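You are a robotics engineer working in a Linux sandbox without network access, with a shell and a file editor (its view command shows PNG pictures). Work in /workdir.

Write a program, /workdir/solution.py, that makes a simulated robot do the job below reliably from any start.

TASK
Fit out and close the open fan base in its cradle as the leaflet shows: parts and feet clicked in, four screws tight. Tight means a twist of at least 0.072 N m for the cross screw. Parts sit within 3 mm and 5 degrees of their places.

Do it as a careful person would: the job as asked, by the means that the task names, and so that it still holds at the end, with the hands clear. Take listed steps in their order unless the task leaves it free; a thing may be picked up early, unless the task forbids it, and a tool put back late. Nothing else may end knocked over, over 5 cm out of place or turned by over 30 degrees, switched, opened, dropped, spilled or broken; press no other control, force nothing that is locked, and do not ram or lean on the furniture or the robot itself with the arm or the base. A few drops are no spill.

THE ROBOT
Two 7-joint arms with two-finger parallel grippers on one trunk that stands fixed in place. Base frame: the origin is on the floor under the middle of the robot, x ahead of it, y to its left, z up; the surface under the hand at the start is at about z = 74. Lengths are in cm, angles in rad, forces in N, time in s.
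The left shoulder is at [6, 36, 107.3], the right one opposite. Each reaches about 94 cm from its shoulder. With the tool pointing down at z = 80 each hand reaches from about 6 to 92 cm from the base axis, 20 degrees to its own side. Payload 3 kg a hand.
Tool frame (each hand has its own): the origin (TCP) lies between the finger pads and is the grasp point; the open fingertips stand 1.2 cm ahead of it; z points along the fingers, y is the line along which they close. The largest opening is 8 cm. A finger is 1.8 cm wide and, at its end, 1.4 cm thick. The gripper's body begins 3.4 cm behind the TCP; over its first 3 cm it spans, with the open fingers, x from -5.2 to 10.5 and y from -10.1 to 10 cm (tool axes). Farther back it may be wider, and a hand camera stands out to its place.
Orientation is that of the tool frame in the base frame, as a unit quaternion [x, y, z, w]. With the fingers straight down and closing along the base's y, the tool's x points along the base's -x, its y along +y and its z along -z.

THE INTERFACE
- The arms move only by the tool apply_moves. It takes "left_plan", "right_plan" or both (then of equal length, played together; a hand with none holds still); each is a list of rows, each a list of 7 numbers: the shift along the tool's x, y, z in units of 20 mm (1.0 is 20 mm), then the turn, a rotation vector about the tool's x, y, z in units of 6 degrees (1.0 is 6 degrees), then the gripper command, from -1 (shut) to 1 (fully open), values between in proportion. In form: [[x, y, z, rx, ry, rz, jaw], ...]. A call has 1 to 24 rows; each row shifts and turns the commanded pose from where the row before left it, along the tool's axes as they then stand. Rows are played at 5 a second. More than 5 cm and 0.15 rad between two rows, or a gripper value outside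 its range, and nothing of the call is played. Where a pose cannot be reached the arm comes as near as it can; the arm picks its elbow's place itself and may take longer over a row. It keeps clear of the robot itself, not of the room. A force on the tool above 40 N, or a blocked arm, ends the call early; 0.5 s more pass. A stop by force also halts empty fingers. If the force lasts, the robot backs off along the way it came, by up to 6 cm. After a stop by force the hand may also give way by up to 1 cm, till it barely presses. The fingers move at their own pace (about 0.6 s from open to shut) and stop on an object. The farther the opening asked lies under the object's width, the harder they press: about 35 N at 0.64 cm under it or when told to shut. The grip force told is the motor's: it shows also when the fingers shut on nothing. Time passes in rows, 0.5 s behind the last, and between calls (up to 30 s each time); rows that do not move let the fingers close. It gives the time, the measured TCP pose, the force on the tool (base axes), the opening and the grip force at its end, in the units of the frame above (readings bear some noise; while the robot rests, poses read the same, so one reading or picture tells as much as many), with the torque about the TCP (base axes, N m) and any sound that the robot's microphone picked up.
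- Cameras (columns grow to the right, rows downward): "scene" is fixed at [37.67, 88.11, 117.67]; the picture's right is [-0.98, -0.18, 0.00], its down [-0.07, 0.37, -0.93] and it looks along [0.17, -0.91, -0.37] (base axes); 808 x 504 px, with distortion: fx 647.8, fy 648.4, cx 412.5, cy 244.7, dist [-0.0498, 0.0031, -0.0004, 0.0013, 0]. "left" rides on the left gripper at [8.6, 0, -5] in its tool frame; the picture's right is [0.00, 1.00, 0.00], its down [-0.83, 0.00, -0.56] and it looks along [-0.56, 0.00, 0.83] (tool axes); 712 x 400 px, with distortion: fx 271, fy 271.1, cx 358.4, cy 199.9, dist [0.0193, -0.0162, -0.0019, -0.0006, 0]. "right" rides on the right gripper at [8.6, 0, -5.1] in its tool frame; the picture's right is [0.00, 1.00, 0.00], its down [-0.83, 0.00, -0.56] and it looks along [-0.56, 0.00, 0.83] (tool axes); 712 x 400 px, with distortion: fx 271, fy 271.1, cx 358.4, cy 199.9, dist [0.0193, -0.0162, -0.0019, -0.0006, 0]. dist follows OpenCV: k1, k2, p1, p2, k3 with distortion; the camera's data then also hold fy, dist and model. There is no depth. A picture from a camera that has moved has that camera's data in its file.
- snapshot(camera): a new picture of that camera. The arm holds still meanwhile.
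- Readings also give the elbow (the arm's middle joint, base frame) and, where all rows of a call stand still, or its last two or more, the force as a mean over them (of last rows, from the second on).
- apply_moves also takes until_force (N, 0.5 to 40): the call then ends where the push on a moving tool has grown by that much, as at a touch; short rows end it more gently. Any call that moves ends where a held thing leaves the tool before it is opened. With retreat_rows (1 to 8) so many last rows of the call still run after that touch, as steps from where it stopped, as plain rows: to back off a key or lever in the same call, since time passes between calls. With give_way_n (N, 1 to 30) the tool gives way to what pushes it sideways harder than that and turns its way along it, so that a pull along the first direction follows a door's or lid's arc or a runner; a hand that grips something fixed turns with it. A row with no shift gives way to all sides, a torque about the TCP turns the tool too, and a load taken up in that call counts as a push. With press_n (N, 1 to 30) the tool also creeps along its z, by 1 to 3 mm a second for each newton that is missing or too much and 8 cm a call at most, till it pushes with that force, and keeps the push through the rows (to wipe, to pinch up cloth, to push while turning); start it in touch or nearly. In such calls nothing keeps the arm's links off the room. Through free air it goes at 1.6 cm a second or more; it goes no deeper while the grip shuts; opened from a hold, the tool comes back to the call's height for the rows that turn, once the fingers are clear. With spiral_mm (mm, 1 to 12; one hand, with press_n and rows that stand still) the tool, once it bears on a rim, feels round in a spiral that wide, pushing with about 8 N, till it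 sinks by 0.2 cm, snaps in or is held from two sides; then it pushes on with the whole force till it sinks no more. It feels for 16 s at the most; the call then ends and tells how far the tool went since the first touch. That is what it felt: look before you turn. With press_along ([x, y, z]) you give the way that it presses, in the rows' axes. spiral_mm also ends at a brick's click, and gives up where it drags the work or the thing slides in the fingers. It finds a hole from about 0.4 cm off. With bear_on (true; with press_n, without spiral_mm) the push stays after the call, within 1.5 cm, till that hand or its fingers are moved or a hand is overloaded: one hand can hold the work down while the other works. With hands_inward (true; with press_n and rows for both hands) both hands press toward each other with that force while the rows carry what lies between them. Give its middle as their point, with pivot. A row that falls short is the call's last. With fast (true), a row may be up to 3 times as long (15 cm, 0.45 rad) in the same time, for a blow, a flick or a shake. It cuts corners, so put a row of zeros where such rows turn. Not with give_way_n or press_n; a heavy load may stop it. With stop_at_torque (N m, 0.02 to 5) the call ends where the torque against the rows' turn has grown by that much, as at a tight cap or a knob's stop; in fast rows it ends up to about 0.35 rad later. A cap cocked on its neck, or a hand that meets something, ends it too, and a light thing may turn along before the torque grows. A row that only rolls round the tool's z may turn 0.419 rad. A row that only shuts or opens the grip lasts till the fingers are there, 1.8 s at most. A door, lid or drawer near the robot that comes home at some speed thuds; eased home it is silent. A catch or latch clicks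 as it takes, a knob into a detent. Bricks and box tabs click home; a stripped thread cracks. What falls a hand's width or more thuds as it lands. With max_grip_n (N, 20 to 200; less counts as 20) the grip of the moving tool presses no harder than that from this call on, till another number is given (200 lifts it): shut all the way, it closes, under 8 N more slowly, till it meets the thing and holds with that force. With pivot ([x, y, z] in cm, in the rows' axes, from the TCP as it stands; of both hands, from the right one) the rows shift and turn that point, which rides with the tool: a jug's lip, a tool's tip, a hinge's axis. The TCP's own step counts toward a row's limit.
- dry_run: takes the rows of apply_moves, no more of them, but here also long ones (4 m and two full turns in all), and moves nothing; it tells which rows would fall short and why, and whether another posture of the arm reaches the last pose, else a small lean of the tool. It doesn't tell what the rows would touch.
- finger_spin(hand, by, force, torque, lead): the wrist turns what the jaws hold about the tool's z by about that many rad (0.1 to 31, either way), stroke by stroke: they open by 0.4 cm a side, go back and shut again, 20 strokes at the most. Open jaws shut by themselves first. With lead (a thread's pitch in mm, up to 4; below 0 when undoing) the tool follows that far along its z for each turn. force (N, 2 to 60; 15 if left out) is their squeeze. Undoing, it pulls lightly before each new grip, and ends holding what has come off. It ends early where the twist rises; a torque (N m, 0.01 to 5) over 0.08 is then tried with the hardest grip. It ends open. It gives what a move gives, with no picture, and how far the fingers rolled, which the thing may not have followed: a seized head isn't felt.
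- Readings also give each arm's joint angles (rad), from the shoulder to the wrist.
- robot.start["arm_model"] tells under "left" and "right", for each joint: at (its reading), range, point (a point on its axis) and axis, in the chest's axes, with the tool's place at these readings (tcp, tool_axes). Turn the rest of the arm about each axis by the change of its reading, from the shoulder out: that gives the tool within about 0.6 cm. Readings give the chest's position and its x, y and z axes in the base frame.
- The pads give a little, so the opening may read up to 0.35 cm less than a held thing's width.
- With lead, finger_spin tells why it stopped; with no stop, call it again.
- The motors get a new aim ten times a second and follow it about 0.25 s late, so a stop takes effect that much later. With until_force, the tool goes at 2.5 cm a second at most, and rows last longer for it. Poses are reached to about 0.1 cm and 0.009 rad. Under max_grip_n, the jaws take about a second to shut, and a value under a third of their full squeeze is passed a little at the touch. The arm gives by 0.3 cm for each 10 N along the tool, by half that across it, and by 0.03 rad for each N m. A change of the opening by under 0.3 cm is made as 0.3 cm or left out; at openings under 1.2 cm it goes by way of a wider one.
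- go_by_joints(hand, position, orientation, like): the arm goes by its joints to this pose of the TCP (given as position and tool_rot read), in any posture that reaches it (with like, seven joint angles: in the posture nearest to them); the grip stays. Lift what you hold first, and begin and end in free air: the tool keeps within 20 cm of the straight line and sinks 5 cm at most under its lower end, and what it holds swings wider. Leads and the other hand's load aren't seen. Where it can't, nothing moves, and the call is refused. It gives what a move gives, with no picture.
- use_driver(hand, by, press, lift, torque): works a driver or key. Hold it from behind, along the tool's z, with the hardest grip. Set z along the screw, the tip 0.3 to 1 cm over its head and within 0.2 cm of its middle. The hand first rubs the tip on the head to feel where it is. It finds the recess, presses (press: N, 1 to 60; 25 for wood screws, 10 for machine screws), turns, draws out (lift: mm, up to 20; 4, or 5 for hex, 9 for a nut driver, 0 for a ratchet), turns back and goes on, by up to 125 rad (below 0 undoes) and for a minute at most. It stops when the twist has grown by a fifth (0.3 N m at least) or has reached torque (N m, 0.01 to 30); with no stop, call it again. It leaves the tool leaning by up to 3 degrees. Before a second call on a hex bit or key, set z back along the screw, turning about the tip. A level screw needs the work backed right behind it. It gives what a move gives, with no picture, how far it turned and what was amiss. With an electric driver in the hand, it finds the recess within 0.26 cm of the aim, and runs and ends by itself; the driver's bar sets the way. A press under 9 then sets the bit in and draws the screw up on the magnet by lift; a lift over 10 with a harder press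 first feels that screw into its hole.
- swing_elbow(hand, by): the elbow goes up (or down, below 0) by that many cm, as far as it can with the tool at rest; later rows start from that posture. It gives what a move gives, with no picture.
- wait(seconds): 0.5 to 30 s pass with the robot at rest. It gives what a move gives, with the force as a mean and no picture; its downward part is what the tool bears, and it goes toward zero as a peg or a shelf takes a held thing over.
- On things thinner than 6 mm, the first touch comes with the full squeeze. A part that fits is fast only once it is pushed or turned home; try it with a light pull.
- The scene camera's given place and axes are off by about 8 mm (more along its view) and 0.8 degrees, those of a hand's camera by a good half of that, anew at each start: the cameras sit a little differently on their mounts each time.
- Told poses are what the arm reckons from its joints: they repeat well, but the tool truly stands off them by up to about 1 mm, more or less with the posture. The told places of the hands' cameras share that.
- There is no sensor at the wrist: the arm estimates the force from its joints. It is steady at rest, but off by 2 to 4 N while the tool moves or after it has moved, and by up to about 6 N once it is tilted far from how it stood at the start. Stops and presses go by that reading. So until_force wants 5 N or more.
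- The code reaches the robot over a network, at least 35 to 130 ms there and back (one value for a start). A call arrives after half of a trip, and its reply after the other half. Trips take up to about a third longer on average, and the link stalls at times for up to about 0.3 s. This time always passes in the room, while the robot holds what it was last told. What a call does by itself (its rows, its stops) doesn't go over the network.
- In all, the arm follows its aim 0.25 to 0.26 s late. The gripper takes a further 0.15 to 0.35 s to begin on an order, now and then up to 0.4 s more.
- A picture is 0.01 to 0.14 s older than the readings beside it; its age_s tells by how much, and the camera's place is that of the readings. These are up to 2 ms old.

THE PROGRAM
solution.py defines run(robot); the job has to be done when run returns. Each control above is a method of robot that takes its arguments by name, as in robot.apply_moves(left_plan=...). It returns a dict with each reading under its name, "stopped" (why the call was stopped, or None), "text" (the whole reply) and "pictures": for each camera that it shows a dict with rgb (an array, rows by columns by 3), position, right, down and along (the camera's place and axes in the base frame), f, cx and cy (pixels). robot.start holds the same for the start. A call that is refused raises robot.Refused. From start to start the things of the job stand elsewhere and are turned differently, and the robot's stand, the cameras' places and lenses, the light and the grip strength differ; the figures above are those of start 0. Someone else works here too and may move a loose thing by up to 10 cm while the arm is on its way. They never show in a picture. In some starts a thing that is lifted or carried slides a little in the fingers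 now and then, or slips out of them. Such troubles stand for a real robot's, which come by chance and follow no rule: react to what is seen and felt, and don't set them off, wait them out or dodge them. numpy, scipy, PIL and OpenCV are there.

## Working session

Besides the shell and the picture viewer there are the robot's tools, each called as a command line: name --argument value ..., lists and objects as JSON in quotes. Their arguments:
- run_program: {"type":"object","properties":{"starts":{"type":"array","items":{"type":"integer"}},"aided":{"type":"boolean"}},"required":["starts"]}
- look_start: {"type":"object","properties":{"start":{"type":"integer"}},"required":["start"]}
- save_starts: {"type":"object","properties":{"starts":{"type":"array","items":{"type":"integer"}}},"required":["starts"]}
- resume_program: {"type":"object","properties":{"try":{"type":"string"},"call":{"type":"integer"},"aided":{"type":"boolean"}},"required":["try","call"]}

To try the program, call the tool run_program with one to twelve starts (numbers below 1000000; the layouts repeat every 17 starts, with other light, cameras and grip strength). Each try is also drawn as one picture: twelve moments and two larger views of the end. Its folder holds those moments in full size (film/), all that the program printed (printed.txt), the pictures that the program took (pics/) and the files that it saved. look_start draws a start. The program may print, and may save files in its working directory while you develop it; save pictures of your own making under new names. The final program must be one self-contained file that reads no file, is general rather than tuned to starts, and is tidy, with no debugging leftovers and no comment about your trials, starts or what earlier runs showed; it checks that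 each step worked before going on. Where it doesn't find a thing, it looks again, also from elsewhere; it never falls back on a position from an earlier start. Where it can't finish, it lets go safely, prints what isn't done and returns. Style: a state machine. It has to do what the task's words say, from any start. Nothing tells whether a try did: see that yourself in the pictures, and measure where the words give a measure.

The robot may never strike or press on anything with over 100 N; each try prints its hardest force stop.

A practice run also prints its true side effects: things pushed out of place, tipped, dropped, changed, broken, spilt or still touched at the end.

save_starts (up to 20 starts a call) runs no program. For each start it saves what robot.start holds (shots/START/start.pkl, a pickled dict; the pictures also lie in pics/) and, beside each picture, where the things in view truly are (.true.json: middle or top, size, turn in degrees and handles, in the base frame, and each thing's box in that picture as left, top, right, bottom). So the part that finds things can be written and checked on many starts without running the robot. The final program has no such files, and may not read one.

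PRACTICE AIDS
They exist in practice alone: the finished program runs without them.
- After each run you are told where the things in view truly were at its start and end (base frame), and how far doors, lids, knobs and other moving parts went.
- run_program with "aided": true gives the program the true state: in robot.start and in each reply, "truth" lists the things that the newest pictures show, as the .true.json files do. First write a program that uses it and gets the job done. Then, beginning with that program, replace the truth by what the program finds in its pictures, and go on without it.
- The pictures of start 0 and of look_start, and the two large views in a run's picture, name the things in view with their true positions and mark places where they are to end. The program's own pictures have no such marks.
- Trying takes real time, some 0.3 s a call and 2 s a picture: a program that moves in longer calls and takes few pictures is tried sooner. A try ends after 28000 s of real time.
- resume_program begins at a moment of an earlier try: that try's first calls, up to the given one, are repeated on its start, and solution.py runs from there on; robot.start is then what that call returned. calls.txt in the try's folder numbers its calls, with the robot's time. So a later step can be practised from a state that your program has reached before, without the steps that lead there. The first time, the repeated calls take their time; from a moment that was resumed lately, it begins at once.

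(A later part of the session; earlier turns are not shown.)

run_program --starts '[5,8,10,13,14,6]' --aided true

```text
start 5: the program ran to its end; ended at 243 s after 138 calls; force stops 0; side effects: none; picture: runs/035_start5/film.png
truly, at the start (base frame, cm): hanger plate middle [76.8, -8.3, 74.6], turned -92.0 degrees; run capacitor middle [62.1, 16.6, 74.9], turned 33.0 degrees; speed switch middle [78.0, 16.7, 75.0], turned -148.0 degrees; terminal block middle [58.8, 9.2, 74.9], turned 33.0 degrees; cross screw middle [44.7, -25.1, 74.8], turned -79.0 degrees; cross screw middle [79.7, -8.5, 74.9], turned -109.0 degrees; cross screw middle [48.2, -14.7, 74.8], turned -127.0 degrees; cross screw middle [70.4, -24.0, 74.8], turned -48.0 degrees; rubber foot middle [44.5, -6.6, 75.0], turned 71.0 degrees; rubber foot middle [47.7, -28.9, 75.0], turned -126.0 degrees; rubber foot middle [76.8, -16.6, 75.1], turned 58.0 degrees; solder tube middle [61.0, 32.4, 87.2], turned -90.0 degrees; open fan base middle [59.0, -9.0, 77.5], turned -90.0 degrees; fuse tube middle [61.0, 39.2, 86.2], turned -90.0 degrees; felt ring middle [52.5, -51.5, 74.7], turned -90.0 degrees; red screwdriver middle [66.7, -42.4, 75.5], turned -23.0 degrees
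truly, at the end (base frame, cm): hanger plate middle [76.8, -8.3, 74.6], turned -92.0 degrees; run capacitor middle [43.7, 8.8, 74.9], turned 77.0 degrees; speed switch middle [78.0, 16.7, 75.0], turned -148.0 degrees; terminal block middle [58.8, 9.2, 74.9], turned 33.0 degrees; cross screw middle [44.7, -25.1, 74.8], turned -79.0 degrees; cross screw middle [79.7, -8.5, 74.9], turned -109.0 degrees; cross screw middle [48.2, -14.7, 74.8], turned -127.0 degrees; cross screw middle [70.4, -24.0, 74.8], turned -48.0 degrees; rubber foot middle [44.5, -6.6, 75.0], turned 71.0 degrees; rubber foot middle [47.7, -28.9, 75.0], turned -126.0 degrees; rubber foot middle [76.8, -16.6, 75.1], turned 58.0 degrees; checked towel middle [41.1, 59.5, 83.6], its own corners [[27.1, 41.6, 83.6], [55.0, 41.8, 83.6], [54.4, 77.2, 83.6], [27.4, 77.3, 83.6]], 99% lying open; oil bottle middle [61.0, 52.8, 89.0], turned -90.0 degrees; round capacitor middle [61.0, 46.0, 86.9], turned -90.0 degrees; copper wire reel middle [61.0, 59.1, 86.0], turned -90.0 degrees; fuse tube middle [61.0, 39.2, 86.2], turned -90.0 degrees
fit_part: the capacitor has moved
fit_part: the capacitor is not where it was
fit_part: dropped capacitor
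Not done: the capacitor is not in; the switch is not in; the terminal block is not in; the plate is not in; a screw is out, not tight; a screw is out, not tight; a screw is out, not tight; a screw is out, not tight; a foot is not in; a foot is not in; a foot is not in
END 0 ['out', 'out', 'out', 'out'] t 242

start 8: the program ran to its end; ended at 1929 s after 1159 calls; force stops 1, the hardest at 40 N; side effects: none; picture: runs/035_start8/film.png
truly, at the start (base frame, cm): hanger plate middle [81.6, -3.9, 74.6], turned -88.0 degrees; run capacitor middle [45.5, 19.8, 74.9], turned 77.0 degrees; speed switch middle [42.8, 5.2, 75.0], turned 90.0 degrees; terminal block middle [81.1, 22.2, 74.9], turned 2.0 degrees; cross screw middle [53.2, -9.5, 74.8], turned -134.0 degrees; cross screw middle [84.3, -4.0, 74.9], turned 137.0 degrees; cross screw middle [52.1, -22.8, 74.8], turned -166.0 degrees; cross screw middle [84.1, -18.9, 74.8], turned 144.0 degrees; rubber foot middle [49.7, -1.2, 75.0], turned 170.0 degrees; rubber foot middle [48.9, -9.1, 75.0], turned 144.0 degrees; rubber foot middle [74.5, -18.5, 75.0], turned 135.0 degrees; open fan base middle [64.0, -4.0, 77.5], turned -90.0 degrees; solder tube middle [66.0, 37.4, 87.2], turned -90.0 degrees; fuse tube middle [66.0, 44.2, 86.2], turned -90.0 degrees; felt ring middle [57.5, -46.5, 74.7], turned -90.0 degrees; red screwdriver middle [70.1, -33.0, 75.5], turned 31.0 degrees
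truly, at the end (base frame, cm): hanger plate middle [63.9, -3.8, 80.3], turned -90.0 degrees; cross screw middle [61.9, -13.3, 79.9], turned -75.0 degrees; cross screw middle [61.4, 6.2, 79.9], turned -101.0 degrees; cross screw middle [65.9, -13.3, 79.9], turned 136.0 degrees; cross screw middle [66.4, 6.2, 79.9], turned 121.0 degrees; rubber foot middle [49.7, -1.2, 75.0], turned 170.0 degrees; rubber foot middle [48.9, -9.1, 75.0], turned 144.0 degrees; rubber foot middle [74.5, -18.5, 75.0], turned 135.0 degrees; checked towel middle [46.1, 64.5, 83.6], its own corners [[32.0, 46.7, 83.6], [60.0, 46.8, 83.6], [59.3, 82.2, 83.6], [32.4, 82.4, 83.6]], 99% lying open; round capacitor middle [66.0, 51.0, 86.9], turned -90.0 degrees; oil bottle middle [66.0, 57.8, 89.0], turned -90.0 degrees; fuse tube middle [66.0, 44.2, 86.2], turned -90.0 degrees; solder tube middle [66.0, 37.4, 87.2], turned -90.0 degrees; copper wire reel middle [66.0, 64.1, 86.0], turned -90.0 degrees; felt ring middle [57.5, -46.5, 74.7], turned -90.0 degrees; studded end shield middle [60.0, -57.0, 78.1], turned -84.0 degrees
fit_part: dropped switch
make_room: dropped screw
make_room: the screw slipped from the fingers
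set_screw: dropped screw
set_screw: dropped screw
tighten: dropped screwdriver
Done: parts, plate and feet are in and the screws are tight.
END 11 ['tight', 'tight', 'tight', 'tight'] t 1929

start 10: the program ran to its end; ended at 684 s after 373 calls; force stops 0; side effects: none; picture: runs/035_start10/film.png
truly, at the start (base frame, cm): hanger plate middle [77.2, 1.0, 74.6], turned -88.0 degrees; run capacitor middle [64.2, 23.0, 74.9], turned -106.0 degrees; speed switch middle [77.8, 18.9, 75.0], turned -48.0 degrees; terminal block middle [82.1, 27.4, 74.9], turned -168.0 degrees; cross screw middle [47.5, 2.1, 74.8], turned 180.0 degrees; cross screw middle [69.2, -15.9, 74.8], turned -40.0 degrees; cross screw middle [68.8, -21.1, 74.8], turned 133.0 degrees; cross screw middle [69.7, 11.4, 74.8], turned 108.0 degrees; rubber foot middle [75.2, -8.9, 75.1], turned 73.0 degrees; rubber foot middle [49.1, -10.0, 75.0], turned -145.0 degrees; rubber foot middle [46.8, -17.9, 75.0], turned -27.0 degrees; red screwdriver middle [64.7, -27.0, 75.5], turned -1.0 degrees; felt ring middle [52.5, -41.5, 74.7], turned -90.0 degrees; open fan base middle [59.0, 1.0, 77.5], turned -90.0 degrees; sleeve bush middle [58.5, -41.5, 74.7], turned -90.0 degrees; solder tube middle [61.0, 42.4, 87.2], turned -90.0 degrees
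truly, at the end (base frame, cm): hanger plate middle [69.9, 2.3, 78.5], turned -51.0 degrees; run capacitor middle [58.8, 6.2, 77.9], turned -89.0 degrees; speed switch middle [58.9, 0.5, 78.1], turned -89.0 degrees; terminal block middle [59.0, -5.1, 78.0], turned 91.0 degrees; cross screw middle [47.5, 2.1, 74.8], turned 180.0 degrees; cross screw middle [69.2, -15.9, 74.8], turned -40.0 degrees; cross screw middle [68.8, -21.1, 74.8], turned 133.0 degrees; rubber foot middle [41.0, 6.9, 75.0], turned 73.0 degrees; rubber foot middle [49.1, -10.0, 75.0], turned -145.0 degrees; rubber foot middle [46.8, -17.9, 75.0], turned -27.0 degrees; solder tube middle [61.0, 42.4, 87.2], turned -90.0 degrees; studded end shield middle [55.0, -52.0, 78.1], turned -84.0 degrees; felt ring middle [52.5, -41.5, 74.7], turned -90.0 degrees; sleeve bush middle [58.5, -41.5, 74.7], turned -90.0 degrees; shaft spacer middle [64.5, -41.5, 74.6], turned -90.0 degrees; wound stator middle [67.5, -52.0, 75.9], turned -95.0 degrees
fit_part: the capacitor has moved
fit_part: the capacitor is not where it was
fit_part: dropped switch
fit_part: dropped terminal block
fit_plate: dropped plate
fit_plate: no hand can take the plate
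make_room: the fingers met something on their way to the screw
fit_plate: no hand can take the plate
Not done: the plate is not in; a screw is out, not tight; a screw is out, not tight; a screw is out, not tight; a screw is out, not tight; a foot is not in; a foot is not in; a foot is not in
END 3 ['out', 'out', 'out', 'out'] t 683

start 13: the program ran to its end; ended at 250 s after 135 calls; force stops 0; side effects: none; picture: runs/035_start13/film.png
truly, at the start (base frame, cm): hanger plate middle [76.5, -0.6, 74.6], turned -87.0 degrees; run capacitor middle [78.5, 15.7, 74.9], turned -125.0 degrees; speed switch middle [52.4, 28.3, 75.0], turned 121.0 degrees; terminal block middle [43.8, -0.1, 74.9], turned 52.0 degrees; cross screw middle [46.8, -5.3, 74.8], turned -133.0 degrees; cross screw middle [78.5, -10.1, 74.9], turned 169.0 degrees; cross screw middle [81.1, -7.8, 74.9], turned 144.0 degrees; cross screw middle [48.2, -1.5, 74.8], turned -147.0 degrees; rubber foot middle [77.9, -5.0, 75.1], turned 142.0 degrees; rubber foot middle [50.3, -14.9, 75.0], turned 31.0 degrees; rubber foot middle [46.1, -16.2, 75.0], turned -151.0 degrees; solder tube middle [61.0, 42.4, 87.2], turned -90.0 degrees; fuse tube middle [61.0, 49.2, 86.2], turned -90.0 degrees; round capacitor middle [61.0, 56.0, 86.9], turned -90.0 degrees; open fan base middle [59.0, 1.0, 77.5], turned -90.0 degrees; red screwdriver middle [72.3, -24.8, 75.5], turned 27.0 degrees
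truly, at the end (base frame, cm): hanger plate middle [76.5, -0.6, 74.6], turned -87.0 degrees; run capacitor middle [62.0, 3.3, 76.5], turned 96.0 degrees; speed switch middle [52.4, 28.3, 75.0], turned 121.0 degrees; terminal block middle [43.8, -0.1, 74.9], turned 52.0 degrees; cross screw middle [46.8, -5.3, 74.8], turned -133.0 degrees; cross screw middle [78.5, -10.1, 74.9], turned 169.0 degrees; cross screw middle [81.1, -7.8, 74.9], turned 144.0 degrees; cross screw middle [48.2, -1.5, 74.8], turned -147.0 degrees; rubber foot middle [77.9, -5.0, 75.1], turned 142.0 degrees; rubber foot middle [50.3, -14.9, 75.0], turned 31.0 degrees; rubber foot middle [46.1, -16.2, 75.0], turned -151.0 degrees; checked towel middle [41.1, 69.5, 83.6], its own corners [[27.0, 51.7, 83.6], [55.0, 51.8, 83.6], [54.3, 87.2, 83.6], [27.4, 87.4, 83.6]], 99% lying open; fuse tube middle [61.0, 49.2, 86.2], turned -90.0 degrees; solder tube middle [61.0, 42.4, 87.2], turned -90.0 degrees; round capacitor middle [61.0, 56.0, 86.9], turned -90.0 degrees; oil bottle middle [61.0, 62.8, 89.0], turned -90.0 degrees
fit_part: dropped capacitor
fit_part: the fingers met something on their way to the capacitor
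fit_part: the fingers met something on their way to the capacitor
Not done: the capacitor is not in; the switch is not in; the terminal block is not in; the plate is not in; a screw is out, not tight; a screw is out, not tight; a screw is out, not tight; a screw is out, not tight; a foot is not in; a foot is not in; a foot is not in
END 0 ['out', 'out', 'out', 'out'] t 249

start 14: the program ran to its end; ended at 1340 s after 796 calls; force stops 0; side effects: none; picture: runs/035_start14/film.png
truly, at the start (base frame, cm): hanger plate middle [77.2, 1.0, 74.6], turned -88.0 degrees; run capacitor middle [43.2, 4.0, 74.9], turned -126.0 degrees; speed switch middle [71.0, 22.3, 75.0], turned 174.0 degrees; terminal block middle [63.5, 28.0, 74.9], turned -179.0 degrees; cross screw middle [48.4, 9.5, 74.8], turned -80.0 degrees; cross screw middle [75.1, -21.6, 74.8], turned 124.0 degrees; cross screw middle [79.2, -5.1, 74.9], turned 79.0 degrees; cross screw middle [44.0, -14.3, 74.8], turned -24.0 degrees; rubber foot middle [73.8, -8.6, 75.1], turned 57.0 degrees; rubber foot middle [68.9, -17.0, 75.0], turned -72.0 degrees; rubber foot middle [69.7, -22.1, 75.0], turned 49.0 degrees; solder tube middle [61.0, 42.4, 87.2], turned -90.0 degrees; red screwdriver middle [62.7, -31.6, 75.5], turned -20.0 degrees; sleeve bush middle [58.5, -41.5, 74.7], turned -90.0 degrees; felt ring middle [52.5, -41.5, 74.7], turned -90.0 degrees; shaft spacer middle [64.5, -41.5, 74.6], turned -90.0 degrees
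truly, at the end (base frame, cm): hanger plate middle [59.0, 1.2, 80.3], turned -91.0 degrees; cross screw middle [56.8, -8.3, 79.9], turned -20.0 degrees; cross screw middle [61.8, 11.1, 79.9], turned -150.0 degrees; cross screw middle [60.8, -8.4, 79.9], turned -91.0 degrees; rubber foot middle [41.0, 1.1, 75.0], turned 59.0 degrees; rubber foot middle [68.9, -17.0, 75.0], turned -72.0 degrees; rubber foot middle [69.7, -22.1, 75.0], turned 49.0 degrees; checked towel middle [41.1, 69.5, 83.6], its own corners [[27.0, 51.7, 83.6], [55.0, 51.8, 83.6], [54.3, 87.2, 83.6], [27.4, 87.4, 83.6]], 99% lying open; fuse tube middle [61.0, 49.2, 86.2], turned -90.0 degrees; solder tube middle [61.0, 42.4, 87.2], turned -90.0 degrees; round capacitor middle [61.0, 56.0, 86.9], turned -90.0 degrees; oil bottle middle [61.0, 62.8, 89.0], turned -90.0 degrees; studded end shield middle [55.0, -52.0, 78.1], turned -84.0 degrees; copper wire reel middle [61.0, 69.1, 86.0], turned -90.0 degrees; felt ring middle [52.5, -41.5, 74.7], turned -90.0 degrees; sleeve bush middle [58.5, -41.5, 74.7], turned -90.0 degrees
fit_part: dropped switch
fit_part: the terminal block is not where it was
fit_part: dropped terminal block
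make_room: dropped screw
set_screw: dropped screw
set_screw: dropped screw
tighten: dropped screwdriver
Done: parts, plate and feet are in and the screws are tight.
END 11 ['tight', 'tight', 'tight', 'tight'] t 1339

start 6: the program ran to its end; ended at 1269 s after 810 calls; force stops 0; side effects: none; picture: runs/035_start6/film.png
truly, at the start (base frame, cm): hanger plate middle [77.2, -6.4, 74.6], turned -89.0 degrees; run capacitor middle [50.7, 8.7, 74.9], turned -28.0 degrees; speed switch middle [61.7, 9.9, 75.0], turned 40.0 degrees; terminal block middle [73.0, 13.5, 74.9], turned 4.0 degrees; cross screw middle [50.8, -24.5, 74.8], turned 108.0 degrees; cross screw middle [47.1, -18.1, 74.8], turned -104.0 degrees; cross screw middle [69.8, -15.8, 74.8], turned -147.0 degrees; cross screw middle [45.5, -13.8, 74.8], turned -144.0 degrees; rubber foot middle [47.6, -3.6, 75.0], turned 5.0 degrees; rubber foot middle [44.7, -0.2, 75.0], turned -109.0 degrees; rubber foot middle [77.0, -15.4, 75.1], turned 60.0 degrees; solder tube middle [61.0, 32.4, 87.2], turned -90.0 degrees; red screwdriver middle [74.5, -36.6, 75.5], turned 6.0 degrees; sleeve bush middle [58.5, -51.5, 74.7], turned -90.0 degrees; felt ring middle [52.5, -51.5, 74.7], turned -90.0 degrees; fuse tube middle [61.0, 39.2, 86.2], turned -90.0 degrees
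truly, at the end (base frame, cm): hanger plate middle [58.9, -8.9, 80.3], turned -89.0 degrees; cross screw middle [61.1, -18.3, 79.9], turned 137.0 degrees; cross screw middle [61.2, 1.2, 79.9], turned 15.0 degrees; cross screw middle [56.2, 1.1, 79.9], turned -152.0 degrees; cross screw middle [57.1, -18.4, 79.9], turned -132.0 degrees; rubber foot middle [47.6, -3.6, 75.0], turned 5.0 degrees; rubber foot middle [44.7, -0.2, 75.0], turned -109.0 degrees; rubber foot middle [41.0, 9.2, 75.0], turned 62.0 degrees; checked towel middle [41.1, 59.5, 83.6], its own corners [[27.0, 41.7, 83.6], [55.0, 41.8, 83.6], [54.3, 77.2, 83.6], [27.4, 77.4, 83.6]], 99% lying open; oil bottle middle [61.0, 52.8, 89.0], turned -90.0 degrees; round capacitor middle [61.0, 46.0, 86.9], turned -90.0 degrees; copper wire reel middle [61.0, 59.1, 86.0], turned -90.0 degrees; fuse tube middle [61.0, 39.2, 86.2], turned -90.0 degrees; solder tube middle [61.0, 32.4, 87.2], turned -90.0 degrees; felt ring middle [52.5, -51.5, 74.7], turned -90.0 degrees; tape roll middle [61.0, 65.9, 84.4], turned -90.0 degrees
fit_part: the capacitor did not click in
fit_part: dropped capacitor
fit_part: dropped switch
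fit_part: the fingers met something on their way to the switch
set_screw: dropped screw
set_screw: dropped screw
set_screw: dropped screw
set_screw: dropped screw
tighten: dropped screwdriver
restore_driver: no hand can take the screwdriver
restore_driver: no hand can take the screwdriver
restore_driver: no hand can take the screwdriver
Not done: a screw is down, not tight; a screw is down, not tight; a screw is down, not tight; a screw is down, not tight; a foot is not in; a foot is not in; a foot is not in; the screwdriver is not back in its place
END 8 ['down', 'down', 'down', 'down'] t 1268
```

```bash
cd /workdir; tail -40 runs/035_start13/log.txt | cut -c1-220; echo ------; tail -50 runs/035_start10/log.txt | cut -c1-220
```

```text
55 t94  inspect screw True [ 78.51 -10.12  74.88] r[-0.8  0.   0. ] tilt 0
55 t94 STATE fit_part cpu 19
61 t101   locate [57, 59, 61] 0.89
61 t101  inspect capacitor True [78.7  15.91 74.9 ] r[-35.7   0.    0. ] tilt 0
61 t101  plan fit_part l cost 6.4 lean 0 spin 270 pick [78.7  15.91 76.25] [-126.   -0.    0.] open 3.1 hold [0.   0.   1.35] -> [59.   6.6 77. ] [-90.   0.   0.] tilt 0
65 t107  base [63, 65] 6 [59.03  0.99] 0.1
67 t111   recheck take [67] capacitor 0.92 d [ 0.05  0.01 -0.  ] [78.74 15.93 74.9 ] r[-35.7  -0.   -0. ]
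69 t113   settle [78.75 15.92 78.75] err [ 0.01 -0.01  0.  ] [-125.7    0.     0. ]
70 t117   touch False l tcp [78.79 15.98 76.21] tip None F[ 0.6 -0.8 -0.8] M[0.13 0.01 0.18] w3.17
72 t120  took capacitor 1.92 [-0.07  0.    1.31] z[0. 0.]
72 t120  DROP at row 7 of 11
75 t125 TROUBLE dropped capacitor ['l tcp [59.    6.21 84.58] tip [59.01  6.14 82.39] F[ 0.2  0.3 -1.7] M[-0.01 -0.01  0.05] w0.00']
77 t127 STATE search cpu 21
89 t142  found capacitor 1 [(0.58, [61.9, 3.3, 76.5])]
95 t150   locate [91, 93, 95] 0.73
95 t150  inspect capacitor True [61.9   3.31 76.5 ] r[-176.2  -79.1   -3.3] tilt 79
95 t150 STATE fit_part cpu 34
101 t168   locate [97, 99, 101] 0.74
101 t168  inspect capacitor True [61.84  3.29 76.5 ] r[-145.4  -87.7  -34.1] tilt 88
101 t168  plan fit_part None
101 t168  plan shift l cost 18.6 lean -87 spin 0 pick [62.36  3.27 77.2 ] [-179.    1.   -1.] open 4.9 hold [-0.5   0.    0.71] -> [38. -8. 74.] [0. 1. 0.] tilt 88
107 t189   settle [62.25  3.33 79.74] err [-0.11  0.06  0.04] [-179.4    1.1   -1.3]
108 t193   touch False l tcp [62.35  3.46 77.61] tip None F[0.5 4.3 5.3] M[0.02 0.18 0.09] w4.92
108 t193 TROUBLE the fingers met something on their way to the capacitor ['l tcp [62.35  3.46 77.61] tip None F[0.5 4.3 5.3] M[0.02 0.18 0.09] w4.92']
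109 t195 STATE check_neighbour cpu 49
115 t202   locate [111, 113, 115] 0.87
115 t202  inspect plate True [76.5  -0.6  74.12] r[2.6 0.  0. ] tilt 0
115 t202 STATE fit_part cpu 51
121 t210   locate [117, 119, 121] 0.70
121 t210  inspect capacitor True [62.03  2.86 76.58] r[170.7 -85.2   9.4] tilt 85
121 t210  plan fit_part None
121 t210  plan shift l cost 12.3 lean -75 spin 0 pick [62.56  2.87 77.3 ] [-180.   10.    1.] open 4.9 hold [-0.39 -0.    0.8 ] -> [41. 10. 74.] [-165.  -50.    0.] tilt 25
124 t228   settle [62.6   2.87 79.77] err [ 0.04 -0.   -0.03] [-180.    10.2    0.8]
125 t232   touch True l tcp [62.73  2.91 78.18] tip None F[ 0.8  1.2 -0.2] M[-0.17  0.2   0.01] w4.90
125 t232 TROUBLE the fingers met something on their way to the capacitor ['l tcp [62.73  2.91 78.18] tip None F[ 0.8  1.2 -0.2] M[-0.17  0.2   0.01] w4.90']
126 t233 STATE check_neighbour cpu 66
132 t239   locate [128, 130, 132] 0.87
132 t239  inspect plate True [76.52 -0.59 74.09] r[2.6 0.  0. ] tilt 0
135 t249   elbow [-2.61, 26.4, 137.29]
135 t249 END [] ['out', 'out', 'out', 'out']
------
269 t435  inspect foot True [75.14 -8.96 75.31] r[0.1 0.  0. ] tilt 0
269 t435  plan shift r cost 3.5 lean 0 spin 15 pick [75.14 -8.96 76.21] [15. -0.  0.] open 2.8 hold [0.  0.  0.9] -> [41.  7. 74.] [15.  0.  0.] tilt 0
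272 t447   elbow [-3.99, 28.81, 137.52]
274 t453   recheck take [274] foot 0.79 d [ 0.04  0.08 -0.  ] [75.18 -8.88 75.3 ] r[ 0.1 -0.   0. ]
276 t455   settle [75.2  -8.88 78.67] err [ 0.02 -0.   -0.03] [15.1  0.   0. ]
277 t459   touch False r tcp [75.17 -8.82 76.13] tip None F[-0.8  0.9  1.4] M[-0.11 -0.19 -0.01] w2.79
279 t463  took foot 1.64 [0.   0.   0.83] z[0. 0.]
282 t472   touch True r tcp [40.98  6.86 75.99] tip [40.99  6.86 74.01] F[-1.4  2.4  1.2] M[-0.19 -0.09 -0.03] w1.64
284 t474 STATE fit_plate cpu 51
291 t486   locate [287, 289, 291] 0.90
291 t486  inspect plate True [77.22  1.04 74.06] r[2. 0. 0.] tilt 0
291 t486  plan fit_plate r cost 3.8 lean -6 spin 180 pick [77.41  1.49 75.59] [182.  -6.   0.] open 4.4 hold [-0.37  0.45  1.5 ] -> [58.9  0.8 79.7] [180.  -6.   0.] tilt 0
295 t493  base [293, 295] 3 [59.09  0.91] 0.0
297 t495   recheck take [297] plate 0.87 d [0.01 0.   0.01] [77.23  1.04 74.07] r[ 2.  0. -0.]
301 t499   settle [77.43  1.5  78.12] err [0.   0.   0.03] [182.  -6.   0.]
302 t503   touch False r tcp [77.48  1.44 75.55] tip None F[0.1 1.1 0.5] M[-0.13  0.03  0.01] w4.35
304 t506  took plate 3.17 [-0.42  0.45  1.45] z[6. 0.]
304 t506  DROP at row 7 of 11
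307 t511 TROUBLE dropped plate ['r tcp [59.4   1.28 84.97] tip [59.14  0.82 83.39] F[ 0.4  2.8 -0.4] M[-0.2  -0.11 -0.17] w0.00']
309 t513 STATE search cpu 54
318 t527   elbow [-8.99, -45.3, 134.81]
324 t536  found plate 1 [(0.39, [60.8, 3.7, 75.8]), (0.34, [85.8, 12.3, 75.7]), (0.34, [86.2, -12.8, 75.8])]
330 t548   locate [326, 328, 330] 0.69
330 t548  inspect plate True [60.49  2.68 73.27] r[-167.9  -25.3  -10.6] tilt 27
330 t548 STATE fit_plate cpu 74
336 t570   locate [332, 334, 336] 0.49
336 t570  inspect plate True [60.88  4.03 75.31] r[-178.   -13.8    0.1] tilt 14
336 t570  plan fit_plate None
336 t570  plan shift None
336 t570 TROUBLE no hand can take the plate ['l tcp [69.05 11.73 84.81] tip None F[-1.6  1.   0.4] M[-0.03 -0.11  0.11] w8.00']
337 t586 STATE make_room cpu 89
343 t592   locate [339, 341, 343] 0.42
343 t592  inspect screw True [69.67 11.4  74.88] r[-1.2  0.   0. ] tilt 0
343 t592  plan plan_racking l cost 3.0 lean -3 spin 0 pick [69.32 11.4  76.28] [-1. -3.  0.] open 2.0 hold [-0.43  0.    1.37] -> [ 53.5 -18.3  75.7] [ 0. -3.  0.] tilt 0
345 t599   recheck take [345] screw 0.70 d [-0.02 -0.02  0.  ] [69.65 11.38 74.88] r[-1.2  0.   0. ]
349 t602   settle [69.36 11.42 78.79] err [0.06 0.04 0.01] [-1.2 -3.   0. ]
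350 t605   touch True l tcp [69.42 11.43 77.36] tip None F[1.5 1.  1.6] M[ 0.01 -0.18  0.29] w1.97
350 t605 TROUBLE the fingers met something on their way to the screw ['l tcp [69.42 11.43 77.36] tip None F[1.5 1.  1.6] M[ 0.01 -0.18  0.29] w1.97']
351 t606 STATE check_neighbour cpu 93
357 t615   locate [353, 355, 357] 0.32
364 t642   locate [360, 362, 364] 0.47
364 t642  inspect plate True [60.69  2.12 73.85] r[-3.6 15.4 -5.4] tilt 16
364 t642 STATE fit_plate cpu 124
370 t664   locate [366, 368, 370] 0.54
370 t664  inspect plate True [60.36  1.94 74.17] r[-1.4 20.7 -2. ] tilt 21
370 t664  plan fit_plate None
370 t664  plan shift None
370 t664 TROUBLE no hand can take the plate ['l tcp [48.55  4.92 85.54] tip None F[-0.4 -1.4  0.3] M[ 0.15 -0.04 -0.02] w7.98']
373 t683   elbow [-6.49, 35.2, 137.49]
373 t683 END ['capacitor', 'switch', 'terminal block'] ['out', 'out', 'out', 'out']
```

```bash
cd /workdir; grep -n "DROP" runs/035_start6/log.txt | tail -1; tail -45 runs/035_start6/log.txt | cut -c1-220; cat dev/src/42_grasp.py
```

```text
393:764 t1204  DROP at row 5 of 28
729 t1151  inspect screw True [ 57.58 -28.27  76.03] r[1.1 0.  0. ] tilt 0
729 t1151  plan fill_hole r cost 2.9 lean 0 spin 45 pick [ 57.58 -28.27  77.41] [46. -0.  0.] open 2.0 hold [0.   0.   1.38] -> [61.2  1.1 79.1] [45.  0.  0.] tilt 0
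731 t1157   recheck take [731] screw 0.58 d [ 0.01 -0.03 -0.  ] [ 57.59 -28.3   76.03] r[1.1 0.  0. ]
735 t1160   settle [ 57.6  -28.29  79.92] err [0.01 0.01 0.01] [46.1  0.   0. ]
736 t1164   touch False r tcp [ 57.61 -28.31  77.39] tip None F[0.9 1.3 1.1] M[-0.23  0.2   0.19] w2.00
738 t1166  took screw 0.80 [0.   0.   1.36] z[0. 0.]
740 t1174   touch True r tcp [61.27 -1.38 81.98] tip [61.27 -1.38 79.82] F[0.6 1.9 0.1] M[-0.41  0.01  0.04] w0.80
742 t1175   recheck <genexpr> [742] screw 0.75 d [0.04 0.04 0.  ] [ 0.04  0.04 -1.43] r[-45.    0.6   0.9]
742 t1175   recheck <genexpr> [742] screw 0.75 d [0.04 0.03 0.  ] [ 0.04  0.04 -1.43] r[-45.    0.6   0.9]
742 t1175   load 0.75 [ 0.   -0.    1.43] z[0. 0.] -> [-0.04  0.03  1.43] z[-0. -1.] 
744 t1177  base [744] 2 [58.83 -8.94] 0.6
744 t1177   spot 744 eye [0.03 0.03 0.  ]
746 t1178   settle [61.25  1.23 82.31] err [ 0.01  0.03 -0.02] [45.  0. -1.]
747 t1181   touch True r tcp [61.23  1.22 81.26] tip [61.25  1.26 79.03] F[1.3 1.  0.4] M[-0.15  0.12  0.24] w0.80
747 t1181  offer [61.26  1.23 79.75] sunk 0.72
749 t1183 STATE run_down cpu 169
749 t1183 STATE take_driver cpu 169
755 t1191   locate [751, 753, 755] 0.76
755 t1191  inspect screwdriver True [ 73.25 -36.73  75.29] r[-83.9  -0.2  86.6] tilt 87
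757 t1194   recheck take [757] screwdriver 0.84 d [-0.02 -0.01  0.  ] [ 73.23 -36.75  75.29] r[-83.6  -0.2  86.6]
761 t1198   settle [ 66.92 -37.45  78.42] err [-0.06 -0.01 -0.04] [ 6.4 -0.4 -0.2]
762 t1202   touch False r tcp [ 66.94 -37.44  75.85] tip None F[-1.1  0.2  0.2] M[-0.03  0.12  0.15] w3.75
764 t1204  took screwdriver 3.25 [-6.33  0.    0.52] z[87. -0.]
764 t1204 STATE tighten cpu 171
764 t1204  swivel (array([ 54.52, -24.78,  74.  ]), np.float64(-89.96206054664064)) to []
764 t1204  DROP at row 5 of 28
767 t1209 TROUBLE dropped screwdriver ['r tcp [ 62.1  -32.63  83.85] tip [ 77.12 -41.63  82.69] F[ 0.3  1.7 -1.9] M[-0.32  0.07  0.01] w0.00']
769 t1211 STATE search cpu 171
781 t1225  found screwdriver 1 [(0.72, [70.9, -48.9, 75.4])]
787 t1234   locate [783, 785, 787] 0.78
787 t1234  inspect screwdriver True [ 70.95 -48.97  75.3 ] r[-58.8   0.8  84.9] tilt 85
787 t1234 STATE restore_driver cpu 175
793 t1241   locate [789, 791, 793] 0.77
793 t1241  inspect screwdriver True [ 70.94 -48.96  75.29] r[-58.6   0.1  84.9] tilt 85
793 t1241 TROUBLE no hand can take the screwdriver ['r tcp [ 81.55 -42.41  86.76] tip None F[-0.1  1.  -0.3] M[-0.1  -0.04  0.19] w8.00']
794 t1245 STATE restore_driver cpu 178
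800 t1251   locate [796, 798, 800] 0.77
800 t1251  inspect screwdriver True [ 70.95 -48.93  75.31] r[-58.6   0.   84.8] tilt 85
800 t1251 TROUBLE no hand can take the screwdriver ['r tcp [ 81.45 -42.52  86.99] tip None F[ 0.6  0.9 -0.9] M[-0.27  0.12  0.13] w8.00']
801 t1255 STATE restore_driver cpu 180
807 t1261   locate [803, 805, 807] 0.78
807 t1261  inspect screwdriver True [ 70.95 -48.92  75.31] r[-58.7   0.3  84.8] tilt 85
807 t1261 TROUBLE no hand can take the screwdriver ['r tcp [ 81.6  -42.32  86.87] tip None F[ 0.5  1.8 -0.9] M[-0.38  0.2  -0.04] w8.00']
810 t1268   elbow [-3.5, -27.91, 137.51]
810 t1268 END ['capacitor', 'switch', 'terminal block', 'plate', 'screw', 'screw', 'screw', 'screw'] ['down', 'down', 'down', 'down']


# How a thing is taken: its widths in the fingers along its x and y, the line on it that the pads
# should cover, the lowest that the fingers should reach on it, the hand's yaws against it, and the
# tilts at which it comes to rest when it is let go at up to some tilt.
Grip = collections.namedtuple('Grip', 'widths line floor spins rests')
ANY_SPIN, SQUARE = np.arange(0, 360, 15), np.arange(0, 360, 90)
LEVEL, CUBE = {1: 0, 180: 180}, {28: 0, 150: 90, 180: 180}
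GRIPS = {CAPACITOR: Grip((1.92, 3.72), lattice([0], [0], span(-0.2, 0.6, 0.1)), 0.14, SQUARE, CUBE),
         SWITCH: Grip((2.94, 3.33), lattice([0], [0], span(-0.2, 1.0, 0.1)), 0.08, SQUARE, CUBE),
         TERMINAL: Grip((3.52, 1.93), lattice([0], [0], span(-0.2, 0.9, 0.1)), 0.15, SQUARE, CUBE),
         PLATE: Grip((2.8, 3.17), lattice([0], [0.45], span(0.2, 1.2, 0.1)), 0.2, [0, 180], LEVEL),
         FOOT: Grip((1.65, 1.65), lattice([0], [0], span(-0.4, 0.7, 0.1)), -0.3, ANY_SPIN,
                    {1: 0, 44: 32, 114: 95, 150: 130, 180: 180}),
         SCREW: Grip((0.78, 0.78), lattice([0], [0], span(0.3, 0.75, 0.05)), 0.15, ANY_SPIN, {7: 0, 150: 80, 180: 180}),
         DRIVER: Grip((3.2, 3.2), lattice([0], [0], [6.3]), -10, ANY_SPIN, LEVEL)}
PAD_POINTS = lattice(span(-0.8, 0.8, 0.1), [0], span(0.3, 1.3, 0.05))

# A grasp. Hold is the thing's pose in the hand; spin and lean are the hand's yaw and pitch against the thing.
Pick = collections.namedtuple('Pick', 'cost arm pos angles width opening hold spin lean')
# A grasp and where it leads: the spot, the thing's turn there, and the hand's pose.
Move = collections.namedtuple('Move', 'cost pick spot turn pos angles')


def cramp(free):
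    """The cost of having only so much free height."""
    return np.where(free < 0.08, np.inf, 5 * np.maximum(0, 0.3 - free))


def pose_cost(arm, ground, pos, angles, opening):
    """How awkward hand poses are; infinite where the arm falls short or the hand has no room."""
    cost = np.full(len(pos), np.inf)
    fine = arm.reaches(pos, angles) & arm.reaches(pos + 3 * UP, angles)
    pos, angles = pos[fine], angles[fine]
    if fine.any():
        tight, near, wide = (ground.room(pos, angles, opening, margin) for margin in range(3))
        reach, turn, bend, _ = arm.posture(pos, angles)
        cost[fine] = (cramp(tight) + 1.5 * (near < 0.08) + 0.6 * (wide < 0.08)
                      + ramp(reach, 2, 0) + ramp(turn, 25, 8) + ramp(bend, 25, 10) + 2 * ramp(bend, 105, 150)
                      + np.abs(angles[:, 1]) / 25 + np.abs(angles[:, 2]) / 6)
    return cost


def plan_picks(arm, ground, thing, upright):
    """The best grasp for each way of setting the hand against the thing, the cheapest first."""
    grip = GRIPS[thing.shape]
    middle = grip.line.mean(0)
    picks = []
    for lean in range(-180, 180, 3):
        R = thing.pose.R @ hand_rot(lattice(grip.spins, [lean], [0]))
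        usable = np.flatnonzero((R[:, 2, 2] < -0.55) & (R[:, 2, 0] > -0.45) & (np.abs(R[:, 2, 1]) < 0.27))
        if not len(usable):
            continue
        axis = hand_rot([0, lean, 0])[2]
        line = PAD_POINTS[:, None] + (grip.line - middle)[:, 2:] * axis
        cover = ramp(np.minimum(0.875 - np.abs(line[..., 0]), 0.925 - np.abs(line[..., 2] - 0.275)), 0, 0.5).mean(1)
        lowest = middle[2] + (finger_points(0)[finger_points(0)[:, 2] > 0] @ axis).min() - PAD_POINTS @ axis
        merit = (5 * (1 - cover) + 12 * upright * np.maximum(0, grip.floor - lowest)
                 + 0.3 * np.abs(PAD_POINTS).sum(1) + np.where(cover < 0.25, np.inf, 0))
        pads, merit = PAD_POINTS[merit < np.inf], merit[merit < np.inf]
        for i in usable:
            pos = thing.pose(middle) - pads @ R[i].T
            angles = arm.unwound(pos[0], hand_angles(R[i], 0))
            if not arm.reaches(pos[len(pos) // 2], angles):
                continue
            width = grip.widths[int(grip.spins[i] % 180 == 0)]
            for spare, extra in ((1.2, 0), (0.6, 1.2)):
                fingers = finger_points(width + spare)
                fingers = fingers[np.abs(fingers[:, 0]) > 0.8]
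                grazes = ground.clearance(fingers[fingers[:, 2] > 1] * [1.2, 1, 1], pos, R[i], 0) < 0.08
                k = np.argmin(merit + grazes + cramp(ground.clearance(fingers, pos, R[i], 0)))
                cost = merit[k] + grazes[k] + pose_cost(arm, ground, pos[[k]], angles[None], width + spare)[0]
                if cost < np.inf:
                    cost += extra + abs(angles[0] - arm.angles[0]) / 300 + arm.parked
                    hold = Pose(pos[k], R[i]).inv() @ thing.pose
                    picks.append(Pick(cost, arm, pos[k], angles, width, width + spare, hold, grip.spins[i], lean))
    return sorted(picks, key=lambda pick: pick.cost)


def plan_scoops(arm, ground, thing):
    """Rough grasps from above for a thing that lies awkwardly; they only serve to move it."""
    corners = thing.pose(thing.shape.corners)
    options = lattice(span(0, 350, 10), [0, -8, 8, -15, 15, -30], [0, -12, 12], [0, -0.7, 0.7], [0, -0.2, 0.2])
    R = hand_rot(options[:, :3])
    local = corners @ R
    widths = np.ptp(local[..., 1], axis=1)
    middles = (local.min(1) + local.max(1)) / 2 + np.c_[options[:, 3:], np.full(len(R), -0.4)]
    picks = []
    for opening in np.arange(1.5, 6.1, 0.5):
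        fits = np.flatnonzero((opening > widths + 0.5) & (opening < widths + 1.5))
        if not len(fits):
            continue
        pos = np.einsum('nij,nj->ni', R[fits], middles[fits])
        angles = arm.unwound(pos, options[fits, :3])
        raised = np.maximum(0, 0.12 - ground.room(pos, angles, opening))
        pos[:, 2] += raised
        cost = (4 + pose_cost(arm, ground, pos, angles, opening) + 6 * raised + 3 * widths[fits] - 2 * opening
                + 2 * np.abs(options[fits, 3:]).sum(1) + arm.parked)
        cost[raised > 0.38 + 0.4 * np.ptp(corners[:, 2])] = np.inf
        k = cost.argmin()
        if cost[k] < np.inf:
            hold = Pose(pos[k], R[fits[k]]).inv() @ thing.pose
            picks.append(Pick(cost[k], arm, pos[k], angles[k], widths[fits[k]], opening, hold, 0, None))
    return picks


def plan_move(picks, ground, shape, spots, yaws=ANY_SPIN, most_lean=None):
    """The cheapest way to bring a thing's lower tip to one of the spots, or None.

    With most_lean it has to arrive upright; without, it is turned as far toward upright as may be.
    """
    best, tried = None, set()
    bounds, rests = np.array(list(GRIPS[shape].rests.items())).T
    for pick in sorted(picks, key=lambda pick: pick.cost):
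        way = pick.arm, pick.lean, GRIPS[shape].spins is ANY_SPIN or pick.spin
        if way in tried or (most_lean and abs(pick.lean) > most_lean) or (best and pick.cost > best.cost):
            continue
        tried.add(way)
        if pick.lean is None:
            pitches = pick.angles[1:2]
        else:
            pitches = [pick.lean] if most_lean else np.r_[span(-50, 24, 6), np.clip(pick.lean, -50, 24)]
        options = lattice(range(len(spots)), np.add(yaws, pick.spin), pitches, [0])
        index, R = options[:, 0].astype(int), hand_rot(options[:, 1:])
        pos = spots[index] - R @ pick.hold(shape.tip)
        pos[:, 2] = spots[index, 2] - (R[:, 2] @ pick.hold(shape.corners).T).min(1)
        angles = pick.arm.unwound(pos, options[:, 1:])
        tops = R @ pick.hold.R[:, 2]
        tilt = np.degrees(np.arccos(np.clip(tops[:, 2], -1, 1)))
        rest = rests[np.searchsorted(bounds, tilt)]
        cost = (pick.cost + pose_cost(pick.arm, ground, pos, angles, pick.width + 0.6) + index / 20
                + np.abs(angles[:, 0] - pick.angles[0]) / 300 + rest / 6 + np.abs(tilt - rest) / 15
                + abs(pick.lean or 0) / 60 + 3 * (rest > 0) * tops[:, 0])
        k = cost.argmin()
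        if cost[k] < (best.cost if best else np.inf):
            best = Move(cost[k], pick, spots[index[k]], R[k] @ pick.hold.R, pos[k], angles[k])
    return best


def free_spots(cradle, ground, thing):
    """Places on the bench with room all round, the handiest first."""
    spots = cradle(lattice(np.arange(-21, 22, 3), np.arange(-33, 27, 3), [TABLE]))
    around = np.vstack([ring(radius, 0, 24) for radius in span(0, thing.shape.radius + 4, 1.5)])
    crowding = np.mean(ground.gap(spots[:, None] + around, 2) < -0.05, axis=1)
    cost = 60 * crowding + apart(spots, thing.pose.p) / 25 + np.abs(spots[:, 1]) / 25 + np.maximum(spots[:, 0] - 43, 0) / 5
    return spots[np.argsort(cost)[:10]]


def plan_swivel(arm, cradle, ground, things, lean, bad_spots):
    """A spot and a yaw at which a wall stops the screwdriver's tip while the hand turns to another pitch."""
    options = []
    for rank, (x, y, toward) in enumerate(WALL_SPOTS):
        spot = cradle([x, y, TABLE])
        crowding = sum(thing.covers(spot, margin) for thing in things for margin in (1.3, 1.8, 2.5))
        crowding += sum(apart(spot, bad) < 1 for bad in bad_spots) / 2
        for aside in (0, -12, 12):
            yaw = cradle.yaw + toward + aside + 180 * (lean < arm.lean)
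            angles = arm.unwound(spot, lattice([yaw], span(arm.lean, lean, 15), [0]))
            cost = pose_cost(arm, ground, np.tile(spot + 19 * UP, (len(angles), 1)), angles, arm.width).mean()
            cost += rank / 12 + abs(aside) / 8 + 4 * crowding + abs(angles[0, 0] - arm.angles[0]) / 300
            options.append((cost, spot, angles[0, 0]))
    return min(options, key=lambda option: option[0])[1:]
```

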